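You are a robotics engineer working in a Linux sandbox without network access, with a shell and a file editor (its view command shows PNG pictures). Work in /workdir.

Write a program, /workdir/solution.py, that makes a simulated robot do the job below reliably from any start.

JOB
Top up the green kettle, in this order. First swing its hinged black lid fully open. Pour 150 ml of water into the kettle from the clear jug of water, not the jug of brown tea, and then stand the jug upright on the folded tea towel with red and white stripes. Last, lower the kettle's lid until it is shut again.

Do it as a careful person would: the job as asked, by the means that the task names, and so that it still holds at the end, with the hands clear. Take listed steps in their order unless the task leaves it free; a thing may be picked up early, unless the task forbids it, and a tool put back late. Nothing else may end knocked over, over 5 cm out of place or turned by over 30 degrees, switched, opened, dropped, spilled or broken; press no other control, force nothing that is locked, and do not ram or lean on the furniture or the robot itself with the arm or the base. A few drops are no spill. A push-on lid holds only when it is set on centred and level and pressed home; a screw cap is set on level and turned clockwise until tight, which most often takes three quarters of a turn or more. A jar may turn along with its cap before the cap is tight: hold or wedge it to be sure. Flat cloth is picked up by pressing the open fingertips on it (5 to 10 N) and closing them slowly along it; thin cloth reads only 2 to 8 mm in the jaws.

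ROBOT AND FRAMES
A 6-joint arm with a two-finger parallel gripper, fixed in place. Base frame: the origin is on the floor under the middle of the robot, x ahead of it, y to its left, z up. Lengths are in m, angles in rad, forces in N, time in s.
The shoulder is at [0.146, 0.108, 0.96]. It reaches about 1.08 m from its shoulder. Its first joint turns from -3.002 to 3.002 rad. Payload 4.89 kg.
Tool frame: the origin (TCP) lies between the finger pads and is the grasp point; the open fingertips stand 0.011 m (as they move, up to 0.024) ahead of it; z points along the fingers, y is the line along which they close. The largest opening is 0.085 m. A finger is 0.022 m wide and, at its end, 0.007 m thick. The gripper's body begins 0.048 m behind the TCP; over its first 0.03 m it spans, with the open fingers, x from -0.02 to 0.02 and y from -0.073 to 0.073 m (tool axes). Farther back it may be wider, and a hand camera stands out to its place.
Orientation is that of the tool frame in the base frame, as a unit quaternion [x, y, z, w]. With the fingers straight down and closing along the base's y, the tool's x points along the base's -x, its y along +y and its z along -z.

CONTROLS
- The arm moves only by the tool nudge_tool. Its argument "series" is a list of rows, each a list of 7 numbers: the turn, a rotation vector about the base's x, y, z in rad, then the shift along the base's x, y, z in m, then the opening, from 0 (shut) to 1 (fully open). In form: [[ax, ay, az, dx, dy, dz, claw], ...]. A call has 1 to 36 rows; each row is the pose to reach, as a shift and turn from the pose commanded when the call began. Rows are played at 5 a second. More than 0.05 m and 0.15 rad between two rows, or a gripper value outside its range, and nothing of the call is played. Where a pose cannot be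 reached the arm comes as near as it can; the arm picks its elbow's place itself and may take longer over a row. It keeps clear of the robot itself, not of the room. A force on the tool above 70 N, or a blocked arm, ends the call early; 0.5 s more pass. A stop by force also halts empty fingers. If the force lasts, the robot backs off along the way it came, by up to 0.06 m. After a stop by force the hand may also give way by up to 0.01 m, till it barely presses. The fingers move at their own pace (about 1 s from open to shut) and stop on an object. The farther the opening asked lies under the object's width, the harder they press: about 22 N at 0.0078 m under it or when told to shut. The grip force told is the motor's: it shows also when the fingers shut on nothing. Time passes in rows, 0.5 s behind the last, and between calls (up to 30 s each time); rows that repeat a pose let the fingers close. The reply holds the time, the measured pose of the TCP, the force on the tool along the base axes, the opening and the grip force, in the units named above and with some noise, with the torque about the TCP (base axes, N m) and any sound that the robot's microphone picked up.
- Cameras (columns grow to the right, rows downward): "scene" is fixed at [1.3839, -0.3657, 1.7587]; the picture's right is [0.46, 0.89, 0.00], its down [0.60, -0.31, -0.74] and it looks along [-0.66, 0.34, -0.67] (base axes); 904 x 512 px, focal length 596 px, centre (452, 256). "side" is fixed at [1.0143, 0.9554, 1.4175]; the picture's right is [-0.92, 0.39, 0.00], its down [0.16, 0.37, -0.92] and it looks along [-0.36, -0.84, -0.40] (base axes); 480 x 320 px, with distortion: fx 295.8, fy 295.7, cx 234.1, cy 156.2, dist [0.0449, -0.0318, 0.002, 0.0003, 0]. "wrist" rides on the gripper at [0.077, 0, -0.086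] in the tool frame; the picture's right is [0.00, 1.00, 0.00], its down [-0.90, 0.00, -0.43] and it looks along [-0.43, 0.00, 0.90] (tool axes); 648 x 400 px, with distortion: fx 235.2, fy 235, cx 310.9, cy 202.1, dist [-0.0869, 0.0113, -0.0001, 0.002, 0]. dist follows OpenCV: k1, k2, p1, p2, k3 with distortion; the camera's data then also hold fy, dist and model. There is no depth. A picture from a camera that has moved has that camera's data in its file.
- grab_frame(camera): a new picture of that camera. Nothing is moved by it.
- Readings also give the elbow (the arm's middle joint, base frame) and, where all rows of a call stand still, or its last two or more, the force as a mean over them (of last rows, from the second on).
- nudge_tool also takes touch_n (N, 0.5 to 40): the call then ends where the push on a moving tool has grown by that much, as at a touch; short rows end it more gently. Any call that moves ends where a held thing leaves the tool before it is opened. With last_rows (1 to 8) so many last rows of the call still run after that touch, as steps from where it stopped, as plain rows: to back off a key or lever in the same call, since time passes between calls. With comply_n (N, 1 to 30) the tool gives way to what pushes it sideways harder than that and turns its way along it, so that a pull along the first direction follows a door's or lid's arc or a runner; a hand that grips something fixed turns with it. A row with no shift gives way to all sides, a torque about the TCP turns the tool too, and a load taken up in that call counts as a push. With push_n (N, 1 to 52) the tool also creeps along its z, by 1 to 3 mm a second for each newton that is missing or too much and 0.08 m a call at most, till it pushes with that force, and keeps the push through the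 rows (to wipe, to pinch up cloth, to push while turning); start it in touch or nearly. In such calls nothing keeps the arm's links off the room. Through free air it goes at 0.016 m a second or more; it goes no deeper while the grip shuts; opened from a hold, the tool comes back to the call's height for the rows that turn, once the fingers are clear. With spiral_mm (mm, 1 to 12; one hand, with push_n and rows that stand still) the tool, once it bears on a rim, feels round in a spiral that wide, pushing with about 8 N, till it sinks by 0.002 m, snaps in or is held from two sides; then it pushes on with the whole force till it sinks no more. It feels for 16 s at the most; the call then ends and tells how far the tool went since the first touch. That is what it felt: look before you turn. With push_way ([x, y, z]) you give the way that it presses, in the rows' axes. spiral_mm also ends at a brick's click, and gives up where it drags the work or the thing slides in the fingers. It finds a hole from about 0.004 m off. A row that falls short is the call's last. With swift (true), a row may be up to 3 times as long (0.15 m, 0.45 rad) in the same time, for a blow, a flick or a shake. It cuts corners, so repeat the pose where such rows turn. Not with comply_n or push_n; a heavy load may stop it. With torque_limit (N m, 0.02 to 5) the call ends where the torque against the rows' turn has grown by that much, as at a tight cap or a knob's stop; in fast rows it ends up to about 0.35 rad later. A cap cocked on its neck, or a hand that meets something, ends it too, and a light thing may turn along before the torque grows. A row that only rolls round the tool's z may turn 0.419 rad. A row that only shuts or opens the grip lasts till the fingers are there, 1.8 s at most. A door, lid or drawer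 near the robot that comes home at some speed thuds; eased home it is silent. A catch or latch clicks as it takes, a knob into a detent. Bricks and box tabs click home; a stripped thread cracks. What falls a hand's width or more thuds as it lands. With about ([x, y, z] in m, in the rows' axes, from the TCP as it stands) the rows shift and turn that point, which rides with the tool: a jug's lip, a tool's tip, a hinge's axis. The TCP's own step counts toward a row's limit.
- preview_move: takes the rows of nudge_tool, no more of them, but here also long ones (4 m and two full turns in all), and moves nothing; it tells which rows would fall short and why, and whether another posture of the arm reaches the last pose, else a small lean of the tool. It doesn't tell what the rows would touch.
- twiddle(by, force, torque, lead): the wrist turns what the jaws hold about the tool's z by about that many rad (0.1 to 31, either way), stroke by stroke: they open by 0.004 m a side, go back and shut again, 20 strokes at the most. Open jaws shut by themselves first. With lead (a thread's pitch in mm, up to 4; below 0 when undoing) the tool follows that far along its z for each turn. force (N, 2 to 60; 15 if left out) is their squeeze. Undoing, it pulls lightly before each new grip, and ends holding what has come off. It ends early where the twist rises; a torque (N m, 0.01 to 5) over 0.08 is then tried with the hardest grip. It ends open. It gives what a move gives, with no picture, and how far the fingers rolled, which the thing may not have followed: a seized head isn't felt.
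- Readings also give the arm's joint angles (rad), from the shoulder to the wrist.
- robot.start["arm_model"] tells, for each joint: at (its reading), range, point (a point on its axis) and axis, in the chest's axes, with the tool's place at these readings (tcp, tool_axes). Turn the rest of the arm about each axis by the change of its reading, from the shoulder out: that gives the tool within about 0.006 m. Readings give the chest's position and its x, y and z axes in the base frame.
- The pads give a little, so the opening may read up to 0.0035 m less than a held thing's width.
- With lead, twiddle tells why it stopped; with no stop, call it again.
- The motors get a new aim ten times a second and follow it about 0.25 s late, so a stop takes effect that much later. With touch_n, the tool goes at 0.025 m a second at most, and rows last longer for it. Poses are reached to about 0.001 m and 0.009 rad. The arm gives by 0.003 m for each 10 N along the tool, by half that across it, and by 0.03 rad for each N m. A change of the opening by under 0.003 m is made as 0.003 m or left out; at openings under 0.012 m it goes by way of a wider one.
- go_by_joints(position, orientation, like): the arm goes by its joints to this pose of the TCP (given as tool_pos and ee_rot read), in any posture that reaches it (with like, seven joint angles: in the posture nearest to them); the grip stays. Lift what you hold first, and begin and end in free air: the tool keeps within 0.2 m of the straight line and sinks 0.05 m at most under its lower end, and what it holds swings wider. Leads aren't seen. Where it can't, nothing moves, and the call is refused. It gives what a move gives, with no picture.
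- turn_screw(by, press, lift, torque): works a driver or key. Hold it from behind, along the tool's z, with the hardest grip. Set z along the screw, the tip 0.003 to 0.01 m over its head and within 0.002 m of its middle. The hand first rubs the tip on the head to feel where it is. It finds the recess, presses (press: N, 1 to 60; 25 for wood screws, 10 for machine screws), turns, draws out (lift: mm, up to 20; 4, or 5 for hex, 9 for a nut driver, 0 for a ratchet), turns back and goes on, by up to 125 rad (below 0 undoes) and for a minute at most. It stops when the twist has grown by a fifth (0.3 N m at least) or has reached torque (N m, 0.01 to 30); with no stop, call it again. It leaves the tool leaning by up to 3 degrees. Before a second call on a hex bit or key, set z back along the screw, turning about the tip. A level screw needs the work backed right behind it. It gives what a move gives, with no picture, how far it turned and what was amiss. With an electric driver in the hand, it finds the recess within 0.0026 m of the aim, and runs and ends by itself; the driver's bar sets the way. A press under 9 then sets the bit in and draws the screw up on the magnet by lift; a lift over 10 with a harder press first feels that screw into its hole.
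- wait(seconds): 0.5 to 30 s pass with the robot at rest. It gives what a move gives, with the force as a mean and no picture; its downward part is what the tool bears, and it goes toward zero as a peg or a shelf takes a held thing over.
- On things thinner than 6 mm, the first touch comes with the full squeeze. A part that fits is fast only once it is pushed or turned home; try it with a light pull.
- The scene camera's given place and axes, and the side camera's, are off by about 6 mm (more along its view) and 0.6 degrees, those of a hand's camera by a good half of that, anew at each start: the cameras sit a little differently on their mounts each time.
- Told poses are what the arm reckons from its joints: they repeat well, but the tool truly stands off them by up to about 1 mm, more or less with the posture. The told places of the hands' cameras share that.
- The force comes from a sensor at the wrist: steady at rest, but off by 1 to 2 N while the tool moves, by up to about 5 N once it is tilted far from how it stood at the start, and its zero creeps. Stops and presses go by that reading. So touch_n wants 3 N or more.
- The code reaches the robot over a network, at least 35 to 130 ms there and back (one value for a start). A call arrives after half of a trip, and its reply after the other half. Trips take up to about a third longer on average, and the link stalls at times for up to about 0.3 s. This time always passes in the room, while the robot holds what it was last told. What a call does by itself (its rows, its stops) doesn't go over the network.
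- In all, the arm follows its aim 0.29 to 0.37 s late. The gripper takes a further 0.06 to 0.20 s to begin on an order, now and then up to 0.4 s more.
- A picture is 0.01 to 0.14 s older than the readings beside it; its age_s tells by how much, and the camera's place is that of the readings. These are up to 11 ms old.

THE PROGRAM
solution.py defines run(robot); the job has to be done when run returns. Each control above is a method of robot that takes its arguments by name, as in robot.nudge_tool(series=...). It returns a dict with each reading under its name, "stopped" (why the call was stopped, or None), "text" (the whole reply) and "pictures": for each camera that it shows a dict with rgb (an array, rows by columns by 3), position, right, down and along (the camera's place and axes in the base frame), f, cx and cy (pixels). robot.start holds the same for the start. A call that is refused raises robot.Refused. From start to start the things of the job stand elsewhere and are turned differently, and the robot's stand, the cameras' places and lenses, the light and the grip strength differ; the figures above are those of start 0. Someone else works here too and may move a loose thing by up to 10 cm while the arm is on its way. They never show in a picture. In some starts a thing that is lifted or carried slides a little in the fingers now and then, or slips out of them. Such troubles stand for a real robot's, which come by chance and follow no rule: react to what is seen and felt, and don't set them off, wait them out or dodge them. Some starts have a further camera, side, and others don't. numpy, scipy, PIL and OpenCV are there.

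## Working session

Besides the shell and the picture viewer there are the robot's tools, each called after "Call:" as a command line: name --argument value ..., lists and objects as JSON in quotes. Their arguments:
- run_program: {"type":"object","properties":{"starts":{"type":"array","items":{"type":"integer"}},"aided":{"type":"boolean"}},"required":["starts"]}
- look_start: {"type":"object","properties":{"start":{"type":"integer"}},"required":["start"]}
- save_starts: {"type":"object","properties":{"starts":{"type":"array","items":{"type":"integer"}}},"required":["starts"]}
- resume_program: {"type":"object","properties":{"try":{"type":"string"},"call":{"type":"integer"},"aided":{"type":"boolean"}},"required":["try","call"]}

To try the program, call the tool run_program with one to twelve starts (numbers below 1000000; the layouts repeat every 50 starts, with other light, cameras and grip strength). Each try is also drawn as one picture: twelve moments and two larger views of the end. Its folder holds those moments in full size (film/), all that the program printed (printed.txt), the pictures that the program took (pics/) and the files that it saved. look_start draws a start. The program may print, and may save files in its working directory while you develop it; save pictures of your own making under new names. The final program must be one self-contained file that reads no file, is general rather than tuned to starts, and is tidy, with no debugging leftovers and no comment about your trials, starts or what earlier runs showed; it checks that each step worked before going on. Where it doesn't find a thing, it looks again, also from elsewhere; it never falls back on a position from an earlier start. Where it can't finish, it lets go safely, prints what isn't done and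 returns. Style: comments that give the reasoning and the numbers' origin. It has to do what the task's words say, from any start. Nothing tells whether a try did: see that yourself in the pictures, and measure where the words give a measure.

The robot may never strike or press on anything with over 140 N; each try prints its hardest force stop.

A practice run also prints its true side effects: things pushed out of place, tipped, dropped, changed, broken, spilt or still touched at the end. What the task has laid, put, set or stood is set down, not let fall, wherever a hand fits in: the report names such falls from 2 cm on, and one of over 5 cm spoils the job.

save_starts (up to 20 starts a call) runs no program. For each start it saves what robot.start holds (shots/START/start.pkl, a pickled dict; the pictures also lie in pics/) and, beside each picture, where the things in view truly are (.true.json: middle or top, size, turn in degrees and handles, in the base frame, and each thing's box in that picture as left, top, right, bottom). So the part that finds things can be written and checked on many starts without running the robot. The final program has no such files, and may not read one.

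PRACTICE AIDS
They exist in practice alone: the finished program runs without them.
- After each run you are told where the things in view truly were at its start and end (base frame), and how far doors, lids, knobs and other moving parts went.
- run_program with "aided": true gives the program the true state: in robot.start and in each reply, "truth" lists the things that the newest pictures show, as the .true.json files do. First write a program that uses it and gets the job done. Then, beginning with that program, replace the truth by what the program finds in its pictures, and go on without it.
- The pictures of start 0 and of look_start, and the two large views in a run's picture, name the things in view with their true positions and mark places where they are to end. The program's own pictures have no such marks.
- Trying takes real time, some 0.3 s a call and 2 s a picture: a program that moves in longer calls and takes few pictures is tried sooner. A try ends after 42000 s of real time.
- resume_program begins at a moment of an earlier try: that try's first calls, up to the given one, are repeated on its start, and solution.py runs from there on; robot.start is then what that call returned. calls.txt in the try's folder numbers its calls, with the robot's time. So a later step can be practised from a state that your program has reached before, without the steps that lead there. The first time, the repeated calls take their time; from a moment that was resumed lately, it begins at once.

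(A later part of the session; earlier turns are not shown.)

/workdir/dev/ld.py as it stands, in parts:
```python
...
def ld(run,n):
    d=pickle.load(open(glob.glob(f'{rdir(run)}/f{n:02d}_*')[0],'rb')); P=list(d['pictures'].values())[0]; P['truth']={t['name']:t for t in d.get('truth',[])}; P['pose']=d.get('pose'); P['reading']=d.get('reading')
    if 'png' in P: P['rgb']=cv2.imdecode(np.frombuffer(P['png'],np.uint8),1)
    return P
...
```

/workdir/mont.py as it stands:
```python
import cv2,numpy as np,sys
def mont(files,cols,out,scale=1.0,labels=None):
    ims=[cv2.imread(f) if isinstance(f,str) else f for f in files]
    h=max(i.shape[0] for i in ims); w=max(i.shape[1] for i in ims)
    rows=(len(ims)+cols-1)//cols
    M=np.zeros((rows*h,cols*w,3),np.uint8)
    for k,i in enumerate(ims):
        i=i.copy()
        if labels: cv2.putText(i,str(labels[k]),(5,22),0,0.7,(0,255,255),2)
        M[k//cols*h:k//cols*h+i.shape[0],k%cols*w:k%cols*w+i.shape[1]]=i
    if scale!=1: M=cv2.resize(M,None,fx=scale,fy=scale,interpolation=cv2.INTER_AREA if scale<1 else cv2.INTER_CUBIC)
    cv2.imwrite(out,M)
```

Call:
run_program --starts '[0,2,5,6,10,13]' --aided true

```text
start 0: the program ran to its end; ended at 836 s after 473 calls; force stops 0; side effects: none; picture: runs/016_start0/film.png
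truly, at the start (base frame, m): kettle lid middle [0.805, -0.376, 1.071], turned to -0.0 degrees (shut 0.0, open 95.0); water jug middle [0.88, 0.2, 0.935], turned -38.0 degrees; kettle middle [0.787, -0.355, 0.967], turned 129.0 degrees; folded tea towel middle [0.814, 0.425, 0.878], turned 149.0 degrees
truly, at the end (base frame, m): kettle lid middle [0.81, -0.376, 1.074], turned to 2.5 degrees (shut 0.0, open 95.0); water jug middle [0.843, 0.415, 0.952], turned -7.0 degrees; kettle middle [0.796, -0.353, 0.967], turned 121.0 degrees; folded tea towel middle [0.814, 0.425, 0.878], turned 149.0 degrees
truly, parts that move: kettle lid turns from 0 (shut) to 95 (open) degrees: -0 at the start, -0 to 95 on the way, 2.5 at the end; kettle hundred degree key slides from 0 (shut) to 3 (open) mm: -0 at the start, -0 to -0 on the way, -0 at the end; kettle eighty five degree key slides from 0 (shut) to 3 (open) mm: -0 at the start, -0 to -0 on the way, -0 at the end; kettle forty five degree key slides from 0 (shut) to 3 (open) mm: -0 at the start, -0 to -0 on the way, -0 at the end; peninsula top drawer slides from 0 (shut) to 450 (open) mm: 0 at the start, 0 to 0 on the way, 0 at the end
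2>-2 el [64.17 67.34]
[684s f99] confirm Kettle 0.79/193 0.7 mm
  glide [0.025, 5] True None [1.2, -0.4, -1.2] left [1.49 0.22 0.08]
[689s f100] confirm Kettle 0.73/149 0.2 mm
  shut 0.008 21.9 [0.4, 0.7, -1.0]
  glide [0.022, 0.25, 15] True None [-1.6, 3.1, 4.5] left [ 2.25 -1.31 -4.73]
setback: the lid does not stay where it is put
  find_towel 0.1s [816. 424. 887.]
[710s f104] locate True d=[ 0.45 -2.19  0.  ] r=[ 0.    0.   -0.11] lid 2.0/2.5 | d=[ 12.86   9.97 -17.  ] r=[0. 0. 1.] | towel [816. 424. 887.]
[722s f106] measure Kettle d=[-0.76  0.48  0.56] r=[ 0.    0.   -0.55] lid 2.3/2.5 sup ['0.74/281', '0.77/273'] mount [ 6.9  -2.69  3.18  3.59  5.04  1.42]
  lid_stroke 0.0s hold 2>-2 el [63.88 67.34]
[729s f107] confirm Kettle 0.79/199 0.6 mm
  glide [0.025, 5] True None [0.8, -0.6, -1.4] left [ 1.06 -0.29 -0.59]
[734s f108] confirm Kettle 0.77/154 0.6 mm
  shut 0.008 21.6 [0.7, -0.5, -1.1]
  glide [0.022, 0.25, 15] True None [-2.8, 3.6, 8.0] left [ 2.33 -1.46 -5.58]
[752s f110] measure Kettle d=[-0.16 -0.25  0.71] r=[ 0.    0.   -0.87] lid 1.9/2.5 sup ['0.78/279', '0.76/277'] mount [ 6.9  -2.69  3.18  3.59  5.04  1.42]
  lid_stroke 0.0s hold 2>-2 el [64.17 67.34]
[759s f111] confirm Kettle 0.77/196 0.4 mm
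  glide [0.025, 5] True None [0.8, -0.5, -1.0] left [ 1.64  0.66 -0.41]
[764s f112] confirm Kettle 0.75/149 0.5 mm
  shut 0.008 21.4 [2.1, 0.4, -1.2]
  glide [0.022, 0.25, 15] True None [0.3, 3.4, 5.3] left [ 1.85 -1.5  -5.23]
[781s f114] measure Kettle d=[-0.12  0.11  0.59] r=[ 0.    0.   -0.47] lid 2.0/2.5 sup ['0.78/279', '0.76/276'] mount [ 6.9  -2.69  3.18  3.59  5.04  1.42]
  lid_stroke 0.0s hold 2>-2 el [64.15 67.34]
[789s f115] confirm Kettle 0.78/196 0.5 mm
  glide [0.025, 5] True None [0.9, -0.7, -1.8] left [ 1.42  0.36 -0.  ]
[793s f116] confirm Kettle 0.74/149 0.5 mm
  shut 0.008 21.5 [1.1, -1.0, -1.5]
  glide [0.022, 0.25, 15] True None [0.8, 3.2, 6.4] left [ 2.02 -1.13 -4.85]
[811s f118] measure Kettle d=[-0.22  0.22  0.37] r=[ 0.   0.  -0.8] lid 2.0/2.5 sup ['0.79/279', '0.75/275'] mount [ 6.9  -2.69  3.18  3.59  5.04  1.42]
  lid_stroke 0.0s hold 2>-2 el [64.13 67.34]
[818s f119] confirm Kettle 0.78/194 0.2 mm
  glide [0.025, 5] True None [1.2, -0.7, -1.6] left [ 1.04  0.8  -0.58]
[823s f120] confirm Kettle 0.74/146 0.2 mm
  shut 0.0076 21.5 [1.4, -0.5, -1.6]
  glide [0.022, 0.25, 15] True None [0.8, 3.0, 5.8] left [ 2.03 -1.32 -4.77]
setback: the lid does not stay where it is put
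not done: shutting the lid
END sim 836.0 real 2365

start 2: the program ran to its end; ended at 729 s after 473 calls; force stops 0; side effects: none; picture: runs/016_start2/film.png
truly, at the start (base frame, m): kettle lid middle [0.877, -0.025, 1.071], turned to -0.0 degrees (shut 0.0, open 95.0); water jug middle [0.898, 0.161, 0.935], turned 19.0 degrees; kettle middle [0.85, -0.025, 0.967], turned -179.0 degrees; folded tea towel middle [0.891, 0.365, 0.878], turned 19.0 degrees
truly, at the end (base frame, m): kettle lid middle [0.878, -0.024, 1.074], turned to 2.5 degrees (shut 0.0, open 95.0); water jug middle [0.878, 0.377, 0.952], turned 103.0 degrees; kettle middle [0.851, -0.022, 0.967], turned 175.0 degrees; folded tea towel middle [0.891, 0.365, 0.878], turned 19.0 degrees
truly, parts that move: kettle lid turns from 0 (shut) to 95 (open) degrees: -0 at the start, -0 to 95 on the way, 2.5 at the end; peninsula top drawer slides from 0 (shut) to 450 (open) mm: 0 at the start, 0 to 0 on the way, 0 at the end
 hold 2>-2 el [67.89 72.  ]
[595s f99] confirm Kettle 0.79/258 0.5 mm
  glide [0.025, 5] True None [0.0, 0.9, 0.2] left [-0.26 -0.38  0.02]
[599s f100] confirm Kettle 0.79/236 0.3 mm
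  shut 0.008 20.4 [1.3, 0.8, 0.5]
  glide [0.022, 0.25, 15] True None [-4.3, 0.9, 8.6] left [ 1.26 -0.28 -4.94]
setback: the lid does not stay where it is put
  find_towel 0.1s [882.67 359.33 887.  ]
[616s f104] locate True d=[-1.21 -0.53  0.  ] r=[0. 0. 1.] lid 2.0/2.5 | d=[ 14.93  11.45 -17.  ] r=[0. 0. 2.] | towel [882.67 359.33 887.  ]
[628s f106] measure Kettle d=[-0.43  0.01 -0.66] r=[ 0.    0.   -0.57] lid 2.0/2.5 sup ['0.72/279', '0.77/281'] mount [ 0.55  0.99  0.41 -2.26  2.99 -6.02]
  lid_stroke 0.0s hold 2>-2 el [68.01 72.  ]
[634s f107] confirm Kettle 0.75/258 0.6 mm
  glide [0.025, 5] True None [0.3, 0.9, 0.2] left [0.35 0.16 0.14]
[638s f108] confirm Kettle 0.78/237 0.3 mm
  shut 0.008 21.0 [1.8, 0.3, 0.8]
  glide [0.022, 0.25, 15] True None [-4.2, 0.6, 9.5] left [ 1.88  0.04 -4.36]
[655s f110] measure Kettle d=[-0.7   0.29 -0.69] r=[ 0.    0.   -0.37] lid 2.3/2.5 sup ['0.73/285', '0.75/280'] mount [ 0.55  0.99  0.41 -2.26  2.99 -6.02]
  lid_stroke 0.0s hold 2>-2 el [67.73 72.  ]
[662s f111] confirm Kettle 0.78/259 0.5 mm
  glide [0.025, 5] True None [0.3, 0.8, 0.2] left [-0.14 -0.18 -0.02]
[666s f112] confirm Kettle 0.79/237 0.5 mm
  shut 0.008 20.8 [-0.1, 0.8, 0.1]
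  glide [0.022, 0.25, 15] True None [-3.8, 0.5, 8.8] left [ 1.39 -0.22 -5.09]
[681s f114] measure Kettle d=[-1.08  0.3  -0.46] r=[ 0.    0.   -0.38] lid 2.2/2.5 sup ['0.77/279', '0.77/285'] mount [ 0.55  0.99  0.41 -2.26  2.99 -6.02]
  lid_stroke 0.0s hold 2>-2 el [67.81 72.  ]
[688s f115] confirm Kettle 0.79/259 0.4 mm
  glide [0.025, 5] True None [-0.1, 1.2, -0.3] left [ 0.13 -0.47  0.01]
[692s f116] confirm Kettle 0.80/236 0.3 mm
  shut 0.008 20.7 [2.3, 0.6, 1.3]
  glide [0.022, 0.25, 15] True None [-1.3, 2.2, 9.9] left [ 1.41 -0.51 -5.26]
[707s f118] measure Kettle d=[-0.88 -0.09 -0.58] r=[ 0.    0.   -0.52] lid 2.2/2.5 sup ['0.77/279', '0.77/285'] mount [ 0.55  0.99  0.41 -2.26  2.99 -6.02]
  lid_stroke 0.0s hold 2>-2 el [67.78 72.  ]
[714s f119] confirm Kettle 0.79/257 0.4 mm
  glide [0.025, 5] True None [0.0, 0.8, -0.1] left [ 0.71 -0.    0.42]
[718s f120] confirm Kettle 0.80/237 0.5 mm
  shut 0.008 20.4 [3.4, 0.2, 1.1]
  glide [0.022, 0.25, 15] True None [-3.4, 0.4, 9.7] left [ 1.6   0.25 -5.18]
setback: the lid does not stay where it is put
not done: shutting the lid
END sim 728.9 real 1606

start 5: the program ran to its end; ended at 273 s after 154 calls; force stops 0; side effects: none; picture: runs/016_start5/film.png
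truly, at the start (base frame, m): kettle lid middle [0.713, -0.142, 1.071], turned to -0.0 degrees (shut 0.0, open 95.0); water jug middle [0.822, 0.083, 0.935], turned 59.0 degrees; kettle middle [0.738, -0.152, 0.967], turned -22.0 degrees; folded tea towel middle [0.823, 0.486, 0.878], turned 170.0 degrees
truly, at the end (base frame, m): kettle lid middle [0.713, -0.141, 1.071], turned to 0.0 degrees (shut 0.0, open 95.0); water jug middle [0.788, 0.488, 0.952], turned 163.0 degrees; kettle middle [0.739, -0.151, 0.967], turned -20.0 degrees; folded tea towel middle [0.823, 0.486, 0.878], turned 171.0 degrees
truly, parts that move: kettle lid turns from 0 (shut) to 95 (open) degrees: -0 at the start, -0 to 95 on the way, 0 at the end; kettle eighty five degree key slides from 0 (shut) to 3 (open) mm: -0 at the start, -0 to -0 on the way, -0 at the end; kettle hundred degree key slides from 0 (shut) to 3 (open) mm: -0 at the start, -0 to -0 on the way, -0 at the end; kettle forty five degree key slides from 0 (shut) to 3 (open) mm: -0 at the start, -0 to -0 on the way, -0 at the end
6/1 w 5.9 ml [428.84]
[126s f21] confirm Kettle 0.86/103 3.3 mm
[131s f22] inhand 0.87 bite 43.6 tilt 33.3/33 w 5.9 ml [428.84]
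[131s f22] confirm Kettle 0.78/99 1.0 mm
[131s f22] TIP water 428.0 amount 150.0 brim 47.5 peak 62.76 bearing [250.] beyond [6.] beside [0.] gap [14.] short [ 0. 25.  0.]
[140s f23] inhand 0.91 bite 43.9 tilt 0.2/0 w 5.9 ml [280.91]
147 ml poured
done: pouring 150 ml
[147s f24] inhand 0.86 bite 42.8 tilt 0.4/1 w 5.2 ml [275.33]
  find_towel 0.1s [824. 488. 887.]
  glide [0.012, 4] False stopped in row 17: the force on the tool changed b [-0.2, 0.5, -1.8] left [  0.19   0.22 -24.99]
[166s f28] measure Jug d=[ 1.29 -1.96 -1.13] r=[-0.29  0.26  0.45] sup ['0.88/239', '0.83/246'] mount [ 0.53  0.96  0.55  3.4  -4.38  1.46] [285, 283]
  find_towel 0.1s [822.67 483.33 887.  ]
done: standing the jug on the towel
[177s f30] measure Kettle d=[ 0.98 -2.11 -1.88] r=[0.   0.   0.02] lid 95.7/95.0 sup ['0.80/262', '0.77/261'] mount [ 0.53  0.96  0.55  3.4  -4.38  1.46]
  lid_stroke 0.3s push 96>60 el [70. 70.]
  shut 0.0 21.4 [-1.8, 0.0, 0.9]
[187s f31] confirm Kettle 0.73/137 1.0 mm
  glide [0.025, 5] True None [0.4, 1.2, -0.9] left [-0.97 -0.27 -0.17]
[191s f32] confirm Kettle 0.88/63 0.9 mm
  glide [0.022, 0.25, 15] True None [0.8, 1.2, -0.8] left [-0.49 -0.07  0.28]
  shut 0.0 22.0 [0.8, 1.2, -0.8]
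[209s f34] measure Kettle d=[ 1.34 -1.75 -0.84] r=[ 0.    0.   -0.03] lid 59.2/59.6 sup ['0.78/296', '0.84/295'] mount [ 0.53  0.96  0.55  3.4  -4.38  1.46]
  lid_stroke 0.0s hold 59>-2 el [87.16 68.  ]
[217s f35] confirm Kettle 0.82/238 0.5 mm
  glide [0.025, 5] True None [-0.1, 0.2, -0.2] left [-0.21  0.03 -0.14]
[221s f36] confirm Kettle 0.81/234 0.7 mm
  shut 0.0079 26.3 [-0.1, 0.5, 0.0]
  glide [0.022, 0.25, 15] True None [3.3, 0.0, 6.9] left [-1.14  0.32 -4.03]
[240s f38] measure Kettle d=[ 0.26 -1.51 -0.37] r=[0.   0.   0.47] lid 1.8/2.5 sup ['0.80/233', '0.77/244'] mount [ 0.53  0.96  0.55  3.4  -4.38  1.46]
  lid_stroke 0.0s hold 2>-2 el [88.17 88.  ]
[247s f39] confirm Kettle 0.79/245 0.5 mm
  glide [0.025, 5] True None [-0.1, 0.3, 1.1] left [-0.18  0.21 -0.34]
[252s f40] confirm Kettle 0.78/225 0.4 mm
  shut 0.0079 26.4 [0.0, 0.1, 0.7]
  glide [0.022, 0.25, 15] True None [1.0, 0.0, 8.5] left [-1.29  0.3  -3.8 ]
TEXT 256.4 ['heard: click']
[268s f42] measure Kettle d=[ 0.77 -1.73 -0.36] r=[0.   0.   0.58] lid -0.3/0.0 sup ['0.77/282', '0.78/289'] mount [ 0.53  0.96  0.55  3.4  -4.38  1.46]
done: shutting the lid
END sim 273.2 real 916

start 6: the program ran to its end; ended at 198 s after 106 calls; force stops 0; side effects: none; picture: runs/016_start6/film.png
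truly, at the start (base frame, m): kettle lid middle [0.739, -0.26, 1.071], turned to -0.0 degrees (shut 0.0, open 95.0); water jug middle [0.726, 0.052, 0.935], turned -97.0 degrees; kettle middle [0.737, -0.287, 0.967], turned -94.0 degrees; folded tea towel middle [0.778, 0.439, 0.878], turned -114.0 degrees
truly, at the end (base frame, m): kettle lid middle [0.739, -0.261, 1.071], turned to -0.0 degrees (shut 0.0, open 95.0); water jug middle [0.76, 0.408, 0.952], turned -124.0 degrees; kettle middle [0.737, -0.288, 0.967], turned -94.0 degrees; folded tea towel middle [0.778, 0.439, 0.878], turned -114.0 degrees
truly, parts that move: kettle lid turns from 0 (shut) to 95 (open) degrees: -0 at the start, -0 to 95 on the way, -0 at the end; kettle hundred degree key slides from 0 (shut) to 3 (open) mm: -0 at the start, -0 to -0 on the way, -0 at the end; kettle eighty five degree key slides from 0 (shut) to 3 (open) mm: -0 at the start, -0 to -0 on the way, -0 at the end; kettle forty five degree key slides from 0 (shut) to 3 (open) mm: -0 at the start, -0 to -0 on the way, -0 at the end; peninsula top drawer slides from 0 (shut) to 450 (open) mm: 0 at the start, 0 to 0 on the way, 0 at the end
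hold 0>97 el [62.   37.03]
[33s f8] confirm Kettle 0.65/196 0.2 mm
  glide [0.025, 5] True None [0.2, 0.8, 0.6] left [-0.09  0.08  0.11]
[37s f9] confirm Kettle 0.62/176 0.2 mm
  shut 0.0081 26.7 [0.4, 1.6, 0.9]
  glide [0.022, 0.25, 15] True None [0.6, 0.3, 2.5] left [-0.06 -0.35 -0.66]
[62s f11] measure Kettle d=[-0.34 -0.9  -0.27] r=[0.   0.   0.11] lid 94.5/95.0 sup ['0.73/271', '0.81/222'] mount [ 2.66  3.07 -6.23 -6.42  0.08 -0.37]
done: opening the kettle's lid
[70s f13] measure Jug d=[-0.58  0.24  0.55] r=[-0.01  0.08  0.14] sup ['0.90/207', '0.87/246'] mount [ 2.66  3.07 -6.23 -6.42  0.08 -0.37] [327, 333]
  plan_grasp 5.1s around -70 lean 4 bite 48
[86s f14] confirm Jug 0.87/220 0.3 mm
  glide [0.025, 5] True None [0.4, -0.8, 1.2] left [0.03 0.36 0.07]
[91s f15] confirm Jug 0.87/190 0.3 mm
  shut 0.0065 26.5 [0.9, 0.3, 1.3]
[96s f16] inhand 0.88 bite 47.3 tilt 0.8/1 w 6.5 ml [325.28]
[106s f17] inhand 0.82 bite 44.3 tilt 0.7/0 w 6.0 ml [323.91]
[106s f17] confirm Kettle 0.90/121 0.6 mm
[111s f18] inhand 0.82 bite 44.2 tilt 41.0/41 w 6.0 ml [323.91]
[111s f18] confirm Kettle 0.83/118 0.5 mm
[111s f18] TIP water 324.6 amount 150.0 brim 55.4 peak 70.84 bearing [175.] beyond [6.] beside [0.] gap [24.] short [-21.65  12.5   60.  ]
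[121s f19] inhand 0.81 bite 44.4 tilt 1.0/1 w 5.7 ml [168.15]
156 ml poured
done: pouring 150 ml
[128s f20] inhand 0.81 bite 43.8 tilt 0.5/0 w 4.4 ml [175.6]
  find_towel 0.1s [780. 444. 887.]
  glide [0.012, 4] False stopped in row 16: the force on the tool changed b [-0.6, 0.1, -0.8] left [  0.15  -0.52 -26.31]
[147s f24] measure Jug d=[0.63 0.9  0.01] r=[-0.07 -0.04  0.38] sup ['0.85/245', '0.88/246'] mount [ 2.66  3.07 -6.23 -6.42  0.08 -0.37] [165, 176]
  find_towel 0.1s [778.67 439.33 887.  ]
done: standing the jug on the towel
[157s f26] measure Kettle d=[ 0.65 -0.66 -0.74] r=[ 0.    0.   -0.05] lid 94.6/95.0 sup ['0.85/234', '0.75/273'] mount [ 2.66  3.07 -6.23 -6.42  0.08 -0.37]
  lid_stroke 0.0s hold 95>-2 el [38.97 54.95]
[164s f27] confirm Kettle 0.81/295 0.6 mm
  glide [0.025, 5] True None [1.8, -2.0, -1.8] left [-0.56  0.8   0.11]
[168s f28] confirm Kettle 0.78/275 0.5 mm
  shut 0.0081 26.7 [4.1, -1.6, 1.9]
TEXT 178.8 ['heard: click']
  glide [0.022, 0.25, 15] True None [2.1, 0.0, 10.0] left [-0.4   0.8  -3.93]
[192s f30] measure Kettle d=[-0.53 -0.26  1.12] r=[ 0.    0.   -0.18] lid -0.0/-0.0 sup ['0.81/280', '0.81/231'] mount [ 2.66  3.07 -6.23 -6.42  0.08 -0.37]
done: shutting the lid
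END sim 198.2 real 678

start 10: the program ran to its end; ended at 220 s after 124 calls; force stops 0; side effects: none; picture: runs/016_start10/film.png
truly, at the start (base frame, m): kettle lid middle [0.767, -0.264, 1.071], turned to -0.0 degrees (shut 0.0, open 95.0); water jug middle [0.695, -0.002, 0.935], turned -78.0 degrees; kettle middle [0.771, -0.237, 0.967], turned 82.0 degrees; folded tea towel middle [0.762, 0.214, 0.878], turned -48.0 degrees
truly, at the end (base frame, m): kettle lid middle [0.768, -0.258, 1.071], turned to -0.0 degrees (shut 0.0, open 95.0); water jug middle [0.753, 0.193, 0.952], turned -112.0 degrees; kettle middle [0.772, -0.231, 0.967], turned 82.0 degrees; folded tea towel middle [0.762, 0.214, 0.878], turned -48.0 degrees
truly, parts that move: kettle lid turns from 0 (shut) to 95 (open) degrees: -0 at the start, -0 to 95 on the way, -0 at the end; kettle hundred degree key slides from 0 (shut) to 3 (open) mm: -0 at the start, -0 to -0 on the way, -0 at the end; kettle eighty five degree key slides from 0 (shut) to 3 (open) mm: -0 at the start, -0 to -0 on the way, -0 at the end; kettle forty five degree key slides from 0 (shut) to 3 (open) mm: -0 at the start, -0 to -0 on the way, -0 at the end; peninsula top drawer slides from 0 (shut) to 450 (open) mm: 0 at the start, 0 to 0 on the way, 0 at the end
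troke 0.0s hold 91>97 el [33.11 27.1 ]
[69s f12] confirm Kettle 0.80/251 1.2 mm
  glide [0.025, 5] True None [2.3, 4.2, 2.3] left [-0.56  0.32  0.3 ]
[74s f13] confirm Kettle 0.76/243 1.0 mm
  shut 0.008 26.9 [1.1, 4.7, 2.4]
  glide [0.022, 0.25, 15] True None [3.7, 2.5, 4.3] left [-0.56  0.42 -1.05]
[90s f15] measure Kettle d=[-0.27  0.97 -0.58] r=[0.   0.   0.03] lid 94.0/95.0 sup ['0.69/267', '0.69/228'] mount [ 0.25  4.06  2.53  3.56 -1.4   1.19]
done: opening the kettle's lid
[100s f17] measure Jug d=[ 0.18  0.91 -0.33] r=[-0.06  0.   -0.39] sup ['0.77/246', '0.88/240'] mount [ 0.25  4.06  2.53  3.56 -1.4   1.19] [410, 402]
  plan_grasp 5.2s around 40 lean 4 bite 48
[112s f18] confirm Jug 0.92/200 0.7 mm
  glide [0.025, 5] True None [-0.1, -0.1, 0.4] left [-0.42  0.13 -0.04]
[117s f19] confirm Jug 0.87/157 1.5 mm
  shut 0.0061 26.9 [-1.8, 0.2, 0.3]
[121s f20] inhand 0.88 bite 49.0 tilt 0.8/1 w 6.1 ml [395.77]
[128s f21] inhand 0.88 bite 49.1 tilt 0.3/0 w 6.1 ml [396.6]
[128s f21] confirm Kettle 0.73/245 1.7 mm
[132s f22] inhand 0.84 bite 48.1 tilt 35.6/36 w 6.1 ml [396.6]
[132s f22] confirm Kettle 0.61/212 2.8 mm
[132s f22] TIP water 396.2 amount 150.0 brim 50.2 peak 65.08 bearing [170.] beyond [6.] beside [0.] gap [24.] short [-25.   0.  60.]
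[142s f23] inhand 0.87 bite 49.2 tilt 0.3/0 w 6.1 ml [239.93]
156 ml poured
done: pouring 150 ml
[148s f24] inhand 0.69 bite 48.5 tilt 0.1/0 w 6.1 ml [236.94]
  find_towel 0.1s [762. 212. 887.]
  glide [0.012, 4] False stopped in row 17: the force on the tool changed b [-0.3, -0.2, -2.5] left [ -0.48   0.23 -25.95]
[167s f28] measure Jug d=[-0.49 -0.52 -0.21] r=[-0.06  0.21  0.64] sup ['0.84/243', '0.84/201'] mount [ 0.25  4.06  2.53  3.56 -1.4   1.19] [246, 238]
  find_towel 0.1s [762. 214. 887.]
done: standing the jug on the towel
[177s f30] measure Kettle d=[-0.46  0.95 -0.94] r=[ 0.    0.   -0.03] lid 94.0/95.0 sup ['0.70/267', '0.67/234'] mount [ 0.25  4.06  2.53  3.56 -1.4   1.19]
  lid_stroke 0.0s hold 94>-2 el [29.94 75.86]
[185s f31] confirm Kettle 0.78/255 0.8 mm
  glide [0.025, 5] True None [2.9, 4.7, 1.9] left [ 0.72 -0.    0.26]
[190s f32] confirm Kettle 0.75/246 1.2 mm
  shut 0.008 27.0 [4.1, 4.0, 2.0]
TEXT 200.1 ['heard: click']
  glide [0.022, 0.25, 15] True None [0.1, 4.1, 6.5] left [ 0.48 -1.05 -3.52]
[214s f34] measure Kettle d=[0.11 0.86 0.33] r=[0.   0.   0.15] lid 0.0/-0.0 sup ['0.80/228', '0.70/280'] mount [ 0.25  4.06  2.53  3.56 -1.4   1.19]
done: shutting the lid
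END sim 220.3 real 938

start 13: the program ran to its end; ended at 791 s after 485 calls; force stops 0; side effects: none; picture: runs/016_start13/film.png
truly, at the start (base frame, m): kettle lid middle [0.708, -0.332, 1.071], turned to -0.0 degrees (shut 0.0, open 95.0); water jug middle [0.686, 0.109, 0.935], turned 87.0 degrees; kettle middle [0.681, -0.336, 0.967], turned -172.0 degrees; folded tea towel middle [0.714, 0.323, 0.878], turned -71.0 degrees
truly, at the end (base frame, m): kettle lid middle [0.708, -0.332, 1.074], turned to 2.5 degrees (shut 0.0, open 95.0); water jug middle [0.741, 0.331, 0.952], turned 20.0 degrees; kettle middle [0.681, -0.335, 0.967], turned -172.0 degrees; folded tea towel middle [0.714, 0.323, 0.878], turned -71.0 degrees
truly, parts that move: kettle lid turns from 0 (shut) to 95 (open) degrees: -0 at the start, -0 to 95 on the way, 2.5 at the end; kettle hundred degree key slides from 0 (shut) to 3 (open) mm: -0 at the start, -0 to -0 on the way, -0 at the end; kettle eighty five degree key slides from 0 (shut) to 3 (open) mm: -0 at the start, -0 to -0 on the way, -0 at the end; kettle forty five degree key slides from 0 (shut) to 3 (open) mm: -0 at the start, -0 to -0 on the way, -0 at the end
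 hold 2>-2 el [67.65 72.  ]
[649s f103] confirm Kettle 0.82/260 0.8 mm
  glide [0.025, 5] True None [-0.3, 0.1, 0.5] left [ 1.04 -0.38 -0.17]
[653s f104] confirm Kettle 0.81/239 1.0 mm
  shut 0.0076 27.1 [2.2, 0.6, 1.0]
  glide [0.022, 0.25, 15] True None [-2.3, -0.2, 10.9] left [ 2.41  0.06 -5.35]
setback: the lid does not stay where it is put
  find_towel 0.1s [714. 322. 887.]
[672s f108] locate True d=[-0.31 -1.94 -0.  ] r=[ 0.    0.   -1.74] lid 2.0/2.5 | d=[  9.11  10.28 -17.  ] r=[ 0.  0. -2.] | towel [714. 322. 887.]
[685s f110] measure Kettle d=[-0.79 -0.61  0.58] r=[ 0.    0.   -0.24] lid 2.3/2.5 sup ['0.76/285', '0.83/270'] mount [ 1.25 -3.83 -3.22  0.84 -2.39 -0.51]
  lid_stroke 0.0s hold 2>-2 el [67.7 72. ]
[692s f111] confirm Kettle 0.83/262 0.5 mm
  glide [0.025, 5] True None [0.0, -0.2, 0.3] left [ 1.07 -0.57 -0.11]
[696s f112] confirm Kettle 0.81/240 0.6 mm
  shut 0.0079 26.8 [1.9, 0.0, 0.9]
  glide [0.022, 0.25, 15] True None [-2.4, 0.1, 9.3] left [ 2.31 -0.38 -5.42]
[712s f114] measure Kettle d=[-0.61 -0.8   0.23] r=[0.   0.   0.54] lid 2.2/2.5 sup ['0.79/284', '0.72/268'] mount [ 1.25 -3.83 -3.22  0.84 -2.39 -0.51]
  lid_stroke 0.0s hold 2>-2 el [67.78 72.  ]
[719s f115] confirm Kettle 0.83/260 0.7 mm
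  glide [0.025, 5] True None [-0.6, 0.1, 0.3] left [1.48 0.04 0.43]
[724s f116] confirm Kettle 0.81/238 0.6 mm
  shut 0.0076 27.1 [1.6, 2.0, 0.6]
  glide [0.022, 0.25, 15] True None [-1.9, 2.4, 8.9] left [ 2.25 -0.44 -4.87]
[740s f118] measure Kettle d=[-0.7  -0.6   0.42] r=[0.   0.   0.51] lid 2.2/2.5 sup ['0.78/284', '0.73/269'] mount [ 1.25 -3.83 -3.22  0.84 -2.39 -0.51]
  lid_stroke 0.0s hold 2>-2 el [67.75 72.  ]
[747s f119] confirm Kettle 0.81/261 0.5 mm
  glide [0.025, 5] True None [0.0, -0.3, -0.5] left [ 1.47 -0.46  0.06]
[751s f120] confirm Kettle 0.80/239 0.6 mm
  shut 0.0076 26.9 [2.9, -0.1, 0.9]
  glide [0.022, 0.25, 15] True None [-3.4, 0.1, 8.1] left [ 2.26 -0.44 -5.48]
[768s f122] measure Kettle d=[-0.73 -0.83  0.26] r=[0.   0.   0.58] lid 2.2/2.5 sup ['0.79/284', '0.73/271'] mount [ 1.25 -3.83 -3.22  0.84 -2.39 -0.51]
  lid_stroke 0.0s hold 2>-2 el [67.8 72. ]
[774s f123] confirm Kettle 0.82/261 0.6 mm
  glide [0.025, 5] True None [-0.5, -0.2, 0.6] left [ 0.87 -0.58  0.14]
[779s f124] confirm Kettle 0.81/239 0.8 mm
  shut 0.0076 26.9 [2.6, 0.3, 1.5]
  glide [0.022, 0.25, 15] True None [-2.1, -0.2, 8.5] left [ 2.23 -0.16 -5.14]
setback: the lid does not stay where it is put
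not done: shutting the lid
END sim 790.7 real 2086
```

```bash
cd /workdir && ls runs | tail -7 && for s in 0 2 13; do echo "=== $s"; awk '/done: standing/{print; exit} {print}' runs/016_start$s/printed.txt | grep -v '^  shut\|0.025, 5\] True' | sed 's/mount \[[^]]*\]//' | cut -c1-170; done; echo == 10; head -12 runs/016_start10/printed.txt | cut -c1-170; grep -c . runs/016_start6/calls.txt; grep -h TEXT runs/016_start*/printed.txt | cut -c1-140 | sort | uniq | head -20
```

```text
015_start8
016_start0
016_start10
016_start13
016_start2
016_start5
016_start6
=== 0
  find_towel 0.3s [821.33 416.67 887.  ]
[9s f4] locate True d=[  4.83 -17.59   0.  ] r=[ 0.    0.   -0.14] lid 0.0/-0.0 | d=[ 7.5  -9.35 -0.  ] r=[0. 0. 2.] | towel [821.33 416.67 887.  ]
[29s f7] measure Kettle d=[-0.56  0.1   0.4 ] r=[ 0.    0.   -0.47] lid -0.1/-0.0 sup ['0.74/289', '0.75/284', '0.76/271'] 
  lid_stroke 0.0s hold -0>97 el [65.84 27.1 ]
[38s f8] confirm Kettle 0.72/212 0.6 mm
[42s f9] confirm Kettle 0.72/162 0.2 mm
  glide [0.022, 0.25, 15] True None [3.6, -1.7, 2.2] left [-0.13  0.66 -1.46]
[68s f11] measure Kettle d=[-0.71  0.9   0.04] r=[0.  0.  0.4] lid 94.5/94.9 sup ['0.68/234', '0.71/305'] 
done: opening the kettle's lid
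[82s f13] measure Jug d=[-0.18 -0.33  0.31] r=[-0.02  0.13  0.09] sup ['0.87/206', '0.80/245']  [451, 454]
  plan_grasp 5.0s around -70 lean 16 bite 41
[94s f14] confirm Jug 0.90/199 0.3 mm
[100s f15] confirm Jug 0.91/180 0.7 mm
[104s f16] inhand 0.82 bite 39.5 tilt 0.6/0 w 7.2 ml [450.21]
[122s f17] inhand 0.76 bite 34.8 tilt 3.6/3 w 3.2 ml [449.84]
[122s f17] confirm Kettle 0.80/131 1.9 mm
[126s f18] inhand 0.86 bite 35.2 tilt 31.6/32 w 2.9 ml [449.84]
[126s f18] confirm Kettle 0.80/87 0.8 mm
[126s f18] TIP water 450.0 amount 150.0 brim 45.4 peak 61.22 bearing [60.] beyond [6.] beside [0.] gap [14.] short [-21.65 -12.5    0.  ]
[136s f19] inhand 0.80 bite 25.9 tilt 2.0/2 w 2.9 ml [303.14]
147 ml poured
done: pouring 150 ml
[145s f20] inhand 0.84 bite 13.3 tilt 0.9/1 w 2.9 ml [303.41]
  find_towel 0.1s [818. 428. 887.]
  glide [0.012, 4] False stopped in row 17: the force on the tool changed b [0.8, -0.7, -2.5] left [ -0.63   0.25 -24.88]
[166s f24] measure Jug d=[-0.22 -0.89 -0.34] r=[-0.12  0.17  0.49] sup ['0.80/247', '0.78/214']  [305, 306]
  find_towel 0.1s [816. 424. 887.]
done: standing the jug on the towel
=== 2
  find_towel 0.2s [881.33 356.67 887.  ]
[8s f4] locate True d=[-4.77 -1.82  0.  ] r=[ 0.    0.   -0.79] lid 0.0/-0.0 | d=[-2.59 -2.83 -0.  ] r=[ 0.  0. -1.] | towel [881.33 356.67 887.  ]
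[25s f7] measure Kettle d=[-0.96 -0.07 -0.36] r=[ 0.    0.   -0.52] lid -0.2/-0.0 sup ['0.73/290', '0.73/291', '0.82/286'] 
  lid_stroke 0.0s hold -0>97 el [70.19 28.  ]
[34s f8] confirm Kettle 0.70/285 0.6 mm
[38s f9] confirm Kettle 0.75/245 0.2 mm
  glide [0.022, 0.25, 15] True None [3.0, 1.6, 2.0] left [-0.66 -0.25 -1.36]
[61s f11] measure Kettle d=[-1.09  0.09 -1.4 ] r=[0.   0.   0.68] lid 94.2/95.0 sup ['0.64/295', '0.68/307'] 
done: opening the kettle's lid
[71s f13] measure Jug d=[-0.36 -0.49 -0.4 ] r=[0.01 0.12 0.09] sup ['0.88/209', '0.82/247']  [329, 327]
  plan_grasp 1.9s around 100 lean 4 bite 48
[81s f14] confirm Jug 0.97/163 0.7 mm
[86s f15] confirm Jug 0.95/127 0.7 mm
[90s f16] inhand 0.90 bite 47.5 tilt 1.1/1 w 5.1 ml [322.89]
[97s f17] inhand 0.94 bite 48.1 tilt 0.1/0 w 5.1 ml [322.08]
[97s f17] confirm Kettle 0.74/38 2.5 mm
[101s f18] inhand 0.91 bite 46.9 tilt 40.7/41 w 5.1 ml [322.08]
[101s f18] confirm Kettle 0.68/88 1.9 mm
[101s f18] TIP water 322.5 amount 150.0 brim 55.6 peak 71.03 bearing [245.] beyond [6.] beside [0.] gap [14.] short [-12.5   21.65   0.  ]
[111s f19] inhand 0.95 bite 48.1 tilt 0.7/1 w 5.1 ml [168.75]
154 ml poured
done: pouring 150 ml
[117s f20] inhand 0.83 bite 48.0 tilt 0.6/0 w 5.1 ml [166.54]
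  find_towel 0.2s [892. 360. 887.]
  glide [0.012, 4] False stopped in row 17: the force on the tool changed b [0.4, 1.0, -1.2] left [  0.44  -0.31 -25.53]
[136s f24] measure Jug d=[-0.17  0.21 -1.29] r=[ 0.    0.1  -0.02] sup ['0.88/203', '0.89/245']  [173, 166]
  find_towel 0.1s [892. 364. 887.]
done: standing the jug on the towel
=== 13
  find_towel 0.1s [721.33 323.33 887.  ]
[8s f4] locate True d=[ 4.22 -1.89 -0.  ] r=[0.   0.   0.69] lid 0.0/-0.0 | d=[ 5.99 -0.35 -0.  ] r=[0. 0. 0.] | towel [721.33 323.33 887.  ]
[26s f7] measure Kettle d=[-1.31 -0.42  0.4 ] r=[ 0.    0.   -0.07] lid -0.2/-0.0 sup ['0.75/289', '0.82/269', '0.81/284'] 
  lid_stroke 0.0s hold -0>97 el [70.18 28.  ]
[35s f8] confirm Kettle 0.74/286 0.3 mm
[39s f9] confirm Kettle 0.77/246 0.3 mm
  glide [0.022, 0.25, 15] True None [3.8, 0.3, 3.8] left [-0.59 -0.45 -0.99]
[63s f11] measure Kettle d=[-0.86 -0.25 -0.28] r=[0.   0.   0.12] lid 94.8/95.0 sup ['0.69/275', '0.70/319'] 
done: opening the kettle's lid
[75s f13] measure Jug d=[ 0.21 -0.83  0.37] r=[-0.09 -0.04  0.23] sup ['0.90/246', '0.85/200']  [463, 459]
  plan_grasp 5.5s around -70 lean 4 bite 40
[86s f14] confirm Jug 0.90/184 0.3 mm
[92s f15] confirm Jug 0.84/129 0.4 mm
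[96s f16] inhand 0.83 bite 40.2 tilt 0.9/1 w 6.5 ml [454.19]
[104s f17] inhand 0.91 bite 39.9 tilt 0.1/0 w 6.5 ml [455.95]
[104s f17] confirm Kettle 0.80/261 1.6 mm
[109s f18] inhand 0.91 bite 40.4 tilt 30.9/31 w 6.5 ml [455.95]
[109s f18] confirm Kettle 0.74/231 2.2 mm
[109s f18] TIP water 455.1 amount 150.0 brim 45.0 peak 60.87 bearing [100.] beyond [6.] beside [0.] gap [14.] short [ 0. 25. 60.]
[119s f19] inhand 0.92 bite 39.6 tilt 0.3/0 w 6.5 ml [317.38]
[121s f20] inhand 0.93 bite 39.6 tilt 0.3/0 w 6.5 ml [317.81]
[124s f21] inhand 0.92 bite 39.6 tilt 0.1/0 w 6.5 ml [317.74]
[124s f21] confirm Kettle 0.79/291 1.6 mm
[128s f22] inhand 0.90 bite 40.2 tilt 41.9/42 w 6.5 ml [317.74]
[128s f22] confirm Kettle 0.79/239 2.7 mm
[128s f22] TIP water 317.7 amount 12.7 brim 55.9 peak 59.03 bearing [95.] beyond [6.] beside [0.] gap [14.] short [ 0. 25. 60.]
[139s f23] inhand 0.92 bite 40.0 tilt 0.2/0 w 6.5 ml [308.43]
147 ml poured
done: pouring 150 ml
[144s f24] inhand 0.82 bite 39.7 tilt 0.2/0 w 6.5 ml [303.63]
  find_towel 0.1s [714. 324. 887.]
  glide [0.012, 4] False stopped in row 17: the force on the tool changed b [0.3, 0.3, -2.9] left [ -0.09  -0.48 -25.57]
[164s f28] measure Jug d=[ 0.21 -0.83 -0.4 ] r=[-0.15 -0.06  0.34] sup ['0.84/218', '0.85/222']  [314, 315]
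  find_towel 0.1s [714.67 323.33 887.  ]
done: standing the jug on the towel
== 10
  find_towel 0.2s [760. 212. 887.]
[8s f4] locate True d=[-2.62  0.13  0.  ] r=[ 0.    0.   -0.98] lid 0.0/-0.0 | d=[-2.91 -0.09  0.  ] r=[0. 0. 0.] | towel [760. 212. 887.]
[25s f7] measure Kettle d=[-0.82  0.98  0.89] r=[ 0.    0.   -0.13] lid -0.3/-0.0 sup ['0.73/287', '0.70/300', '0.78/232'] mount [ 0.25  4.06  2.53  3.56 -1.4   1.19]
  lid_stroke 0.0s hold -0>97 el [76.  27.1]
[32s f8] confirm Kettle 0.61/199 0.5 mm
  glide [0.025, 5] True None [-0.6, 1.6, -0.6] left [-0.16 -0.23  0.44]
[36s f9] confirm Kettle 0.67/178 0.6 mm
  shut 0.0076 26.2 [-0.1, 2.5, 0.4]
  glide [0.022, 0.25, 15] True None [2.7, 3.4, 5.2] left [-0.11  0.36 -2.08]
[61s f11] measure Kettle d=[-0.59  1.25 -0.49] r=[ 0.    0.   -0.12] lid 90.7/91.8 sup ['0.69/264', '0.70/229'] mount [ 0.25  4.06  2.53  3.56 -1.4   1.19]
  lid_stroke 0.0s hold 91>97 el [33.11 27.1 ]
[69s f12] confirm Kettle 0.80/251 1.2 mm
106
TEXT 178.8 ['heard: click']
TEXT 200.1 ['heard: click']
TEXT 256.4 ['heard: click']
```

View /workdir/runs/016_start6/film.png

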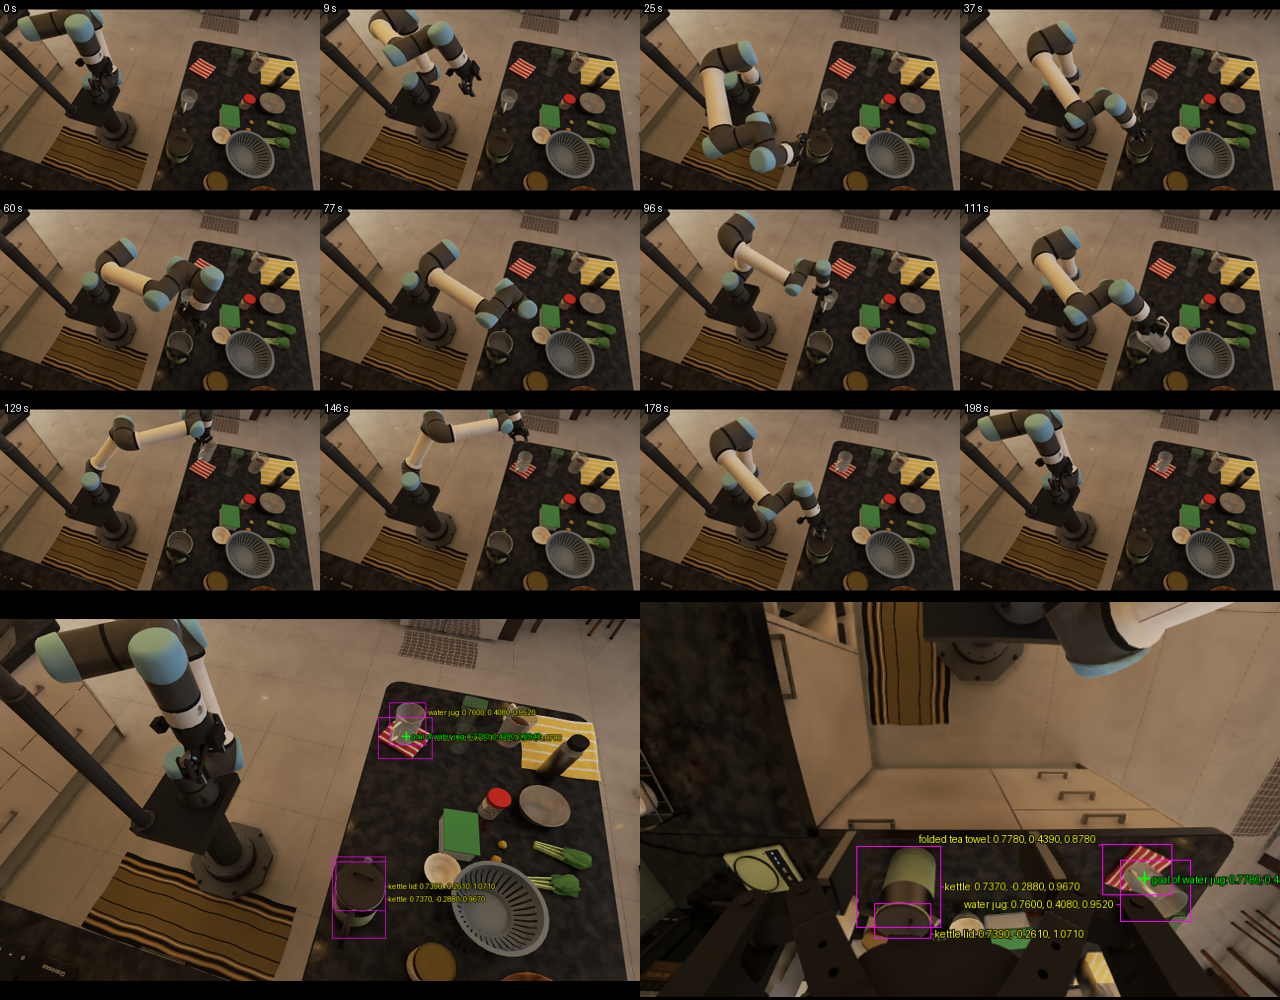

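```bash
cd /workdir/dev && cat ld.py && python - <<'E'
from tv import *
for s in (0,2,5,6,10,13):
    o=[];last=None
    for n in range(1,40):
        try: T=ld((16,s),n)['truth']
        except Exception: break
        if 'kettle' not in T: continue
        c=(tuple(T['kettle']['centre'][:2]),T['kettle']['yaw'],round(T['kettle lid']['now']))
        if c!=last: o.append(f'f{n}:{c[0][0]*1000:.0f},{c[0][1]*1000:.0f},{c[1]:.0f}°,lid{c[2]}')
        last=c
    print(s,' '.join(o))
T=ld((16,6),6)['truth']; print({k:v for k,v in T.items() if 'kettle' in k})
E
grep -n . ../runs/016_start13/calls.txt | sed -n 18,34p | cut -c1-100; grep -n . ../runs/016_start10/calls.txt | sed -n 20,32p | cut -c1-100; ls ../v | head -50; ls ../*.md ../*.txt 2>/dev/null
```

```text
import sys,glob,pickle,cv2,numpy as np
sys.path.insert(0,'/workdir'); sys.path.insert(0,'/workdir/dev')
from mont import mont
def rdir(run): return f'/workdir/runs/{run:03d}_*' if isinstance(run,int) else f'/workdir/runs/{run[0]:03d}_start{run[1]}'
def ld(run,n):
    d=pickle.load(open(glob.glob(f'{rdir(run)}/f{n:02d}_*')[0],'rb')); P=list(d['pictures'].values())[0]; P['truth']={t['name']:t for t in d.get('truth',[])}; P['pose']=d.get('pose'); P['reading']=d.get('reading')
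    if 'png' in P: P['rgb']=cv2.imdecode(np.frombuffer(P['png'],np.uint8),1)
    return P
def ids(run,pat): return sorted(int(f.split('/')[-1][1:].split('_')[0]) for f in glob.glob(f'{rdir(run)}/f*_{pat}.pkl'))
def gm(P,g=0.6): return np.ascontiguousarray((255*(P['rgb'][:,:,::-1]/255.)**g).astype(np.uint8))
def zm(im,k): return cv2.resize(im,None,fx=k,fy=k,interpolation=cv2.INTER_CUBIC)
def proj(P,X):
    d=np.asarray(X,float)-P['position']; z=d@P['along']; x=d@P['right']/z; y=d@P['down']/z
    if 'dist' in P:
        k1,k2,p1,p2,k3=P['dist']; r=x*x+y*y; s=1+r*(k1+r*(k2+r*k3))
        x,y=x*s+2*p1*x*y+p2*(r+2*x*x),y*s+p1*(r+2*y*y)+2*p2*x*y
    return np.stack([P['cx']+P['f']*x,P['cy']+P.get('fy',P['f'])*y],-1)
def rect(P,o,u,v,ur,vr,res=0.00025,g=0.6,grid=0.01):
    U,V=np.meshgrid(np.arange(ur[0],ur[1],res),np.arange(vr[1],vr[0],-res))
    uv=proj(P,o+U[...,None]*u+V[...,None]*v).astype(np.float32)-0.5
    im=cv2.remap(gm(P,g),uv[...,0],uv[...,1],cv2.INTER_CUBIC)
    for a in np.arange(np.ceil(ur[0]/grid),ur[1]/grid):
        x=int(round((a*grid-ur[0])/res)); cv2.putText(im,str(int(a*grid*1000)),(x-10,12),0,0.35,(0,255,255),1)
        for b in np.arange(np.ceil(vr[0]/grid),vr[1]/grid):
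            y=int(round((vr[1]-b*grid)/res)); cv2.circle(im,(x,y),1,(255,0,0),-1); cv2.putText(im,str(int(round(b*grid*1000))),(0,y+3),0,0.35,(0,255,255),1)
    return im
def shot(s,cam):
    import json
    d=pickle.load(open(f'/workdir/shots/{s}/start.pkl','rb')); P=d['pictures'].get(cam)
    if P is None: return None
    T={}
    for f in glob.glob(f'/workdir/shots/{s}/pics/*.true.json'):
        for t in json.load(open(f))['things']: T[t['name']]=t
    P['truth']=T; return P
COL=[(200,60,0),(0,0,220),(0,150,0),(180,0,180),(0,150,200),(120,120,0),(60,60,60)]
def plot(series,title='',w=340,h=260,dots=False):
    im=np.full((h,w,3),255,np.uint8); xs=np.concatenate([s[0] for s in series]); ys=np.concatenate([s[1] for s in series])
    x0,x1,y0,y1=xs.min(),xs.max(),ys.min(),ys.max()
    for k,(x,y) in enumerate(series):
        p=np.stack([40+(np.array(x)-x0)/(x1-x0+1e-12)*(w-50),h-20-(np.array(y)-y0)/(y1-y0+1e-12)*(h-40)],-1).round().astype(np.int32)
        if dots:
            for q in p: cv2.circle(im,tuple(map(int,q)),int(dots),COL[k%7],-1)
        else: cv2.polylines(im,[p],False,COL[k%7],1,cv2.LINE_AA)
    for f in np.linspace(0,1,5):
        cv2.putText(im,f'{x0+f*(x1-x0):.3g}',(int(25+f*(w-60)),h-5),0,.35,(0,0,0),1); cv2.putText(im,f'{y0+f*(y1-y0):.3g}',(0,int(h-18-f*(h-40))),0,.35,(0,0,0),1)
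    cv2.putText(im,title,(50,12),0,.45,(0,0,0),1); return im
0 f1:787,-355,129°,lid0 f10:788,-355,129°,lid95 f29:788,-355,129°,lid2 f33:788,-355,128°,lid2 f37:789,-355,128°,lid2
2 f1:850,-25,-179°,lid0 f10:850,-25,-180°,lid95 f29:850,-25,-180°,lid2 f33:850,-25,180°,lid3 f37:850,-24,179°,lid3
5 f1:738,-152,-22°,lid0 f10:739,-151,-21°,lid60 f14:739,-151,-20°,lid95 f33:739,-151,-20°,lid60 f37:739,-151,-20°,lid2
6 f1:737,-287,-94°,lid0 f10:737,-288,-95°,lid95 f29:737,-288,-94°,lid0
10 f1:771,-237,82°,lid0 f10:771,-231,82°,lid92 f14:772,-231,82°,lid95 f33:772,-231,82°,lid0
13 f1:681,-336,-172°,lid0 f10:681,-336,-172°,lid95 f33:681,-336,-172°,lid2
{'kettle lid': {'name': 'kettle lid', 'centre': [0.739, -0.26, 1.071], 'handles': [[0.74, -0.241, 1.098]], 'moves': 'turns', 'axis': [1.0, -0.07, 0.0], 'pivot': [0.735, -0.323, 1.07], 'now': -0.0, 'shut_open': [0.0, 95.0]}, 'kettle': {'name': 'kettle', 'centre': [0.737, -0.287, 0.967], 'size': [0.184, 0.132, 0.195], 'yaw': -94.0, 'tilt': 0, 'foot_top_z': [0.87, 1.065]}}
18:18 29.1 s nudge_tool
19:19 33.5 s nudge_tool
20:20 34.6 s wait
21:21 34.6 s grab_frame
22:22 37.9 s nudge_tool
23:23 39.0 s wait
24:24 39.0 s grab_frame
25:25 40.5 s nudge_tool
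26:26 48.4 s nudge_tool
27:27 49.3 s nudge_tool
28:28 50.7 s nudge_tool
29:29 52.6 s nudge_tool
30:30 55.5 s nudge_tool
31:31 57.5 s nudge_tool
32:32 58.5 s wait
33:33 58.6 s grab_frame
34:34 62.0 s nudge_tool
20:20 32.3 s wait
21:21 32.3 s grab_frame
22:22 35.5 s nudge_tool
23:23 36.5 s wait
24:24 36.6 s grab_frame
25:25 37.9 s nudge_tool
26:26 45.8 s nudge_tool
27:27 46.9 s nudge_tool
28:28 49.0 s nudge_tool
29:29 50.9 s nudge_tool
30:30 53.3 s nudge_tool
31:31 55.0 s nudge_tool
32:32 56.0 s wait
a.png
b.png
```

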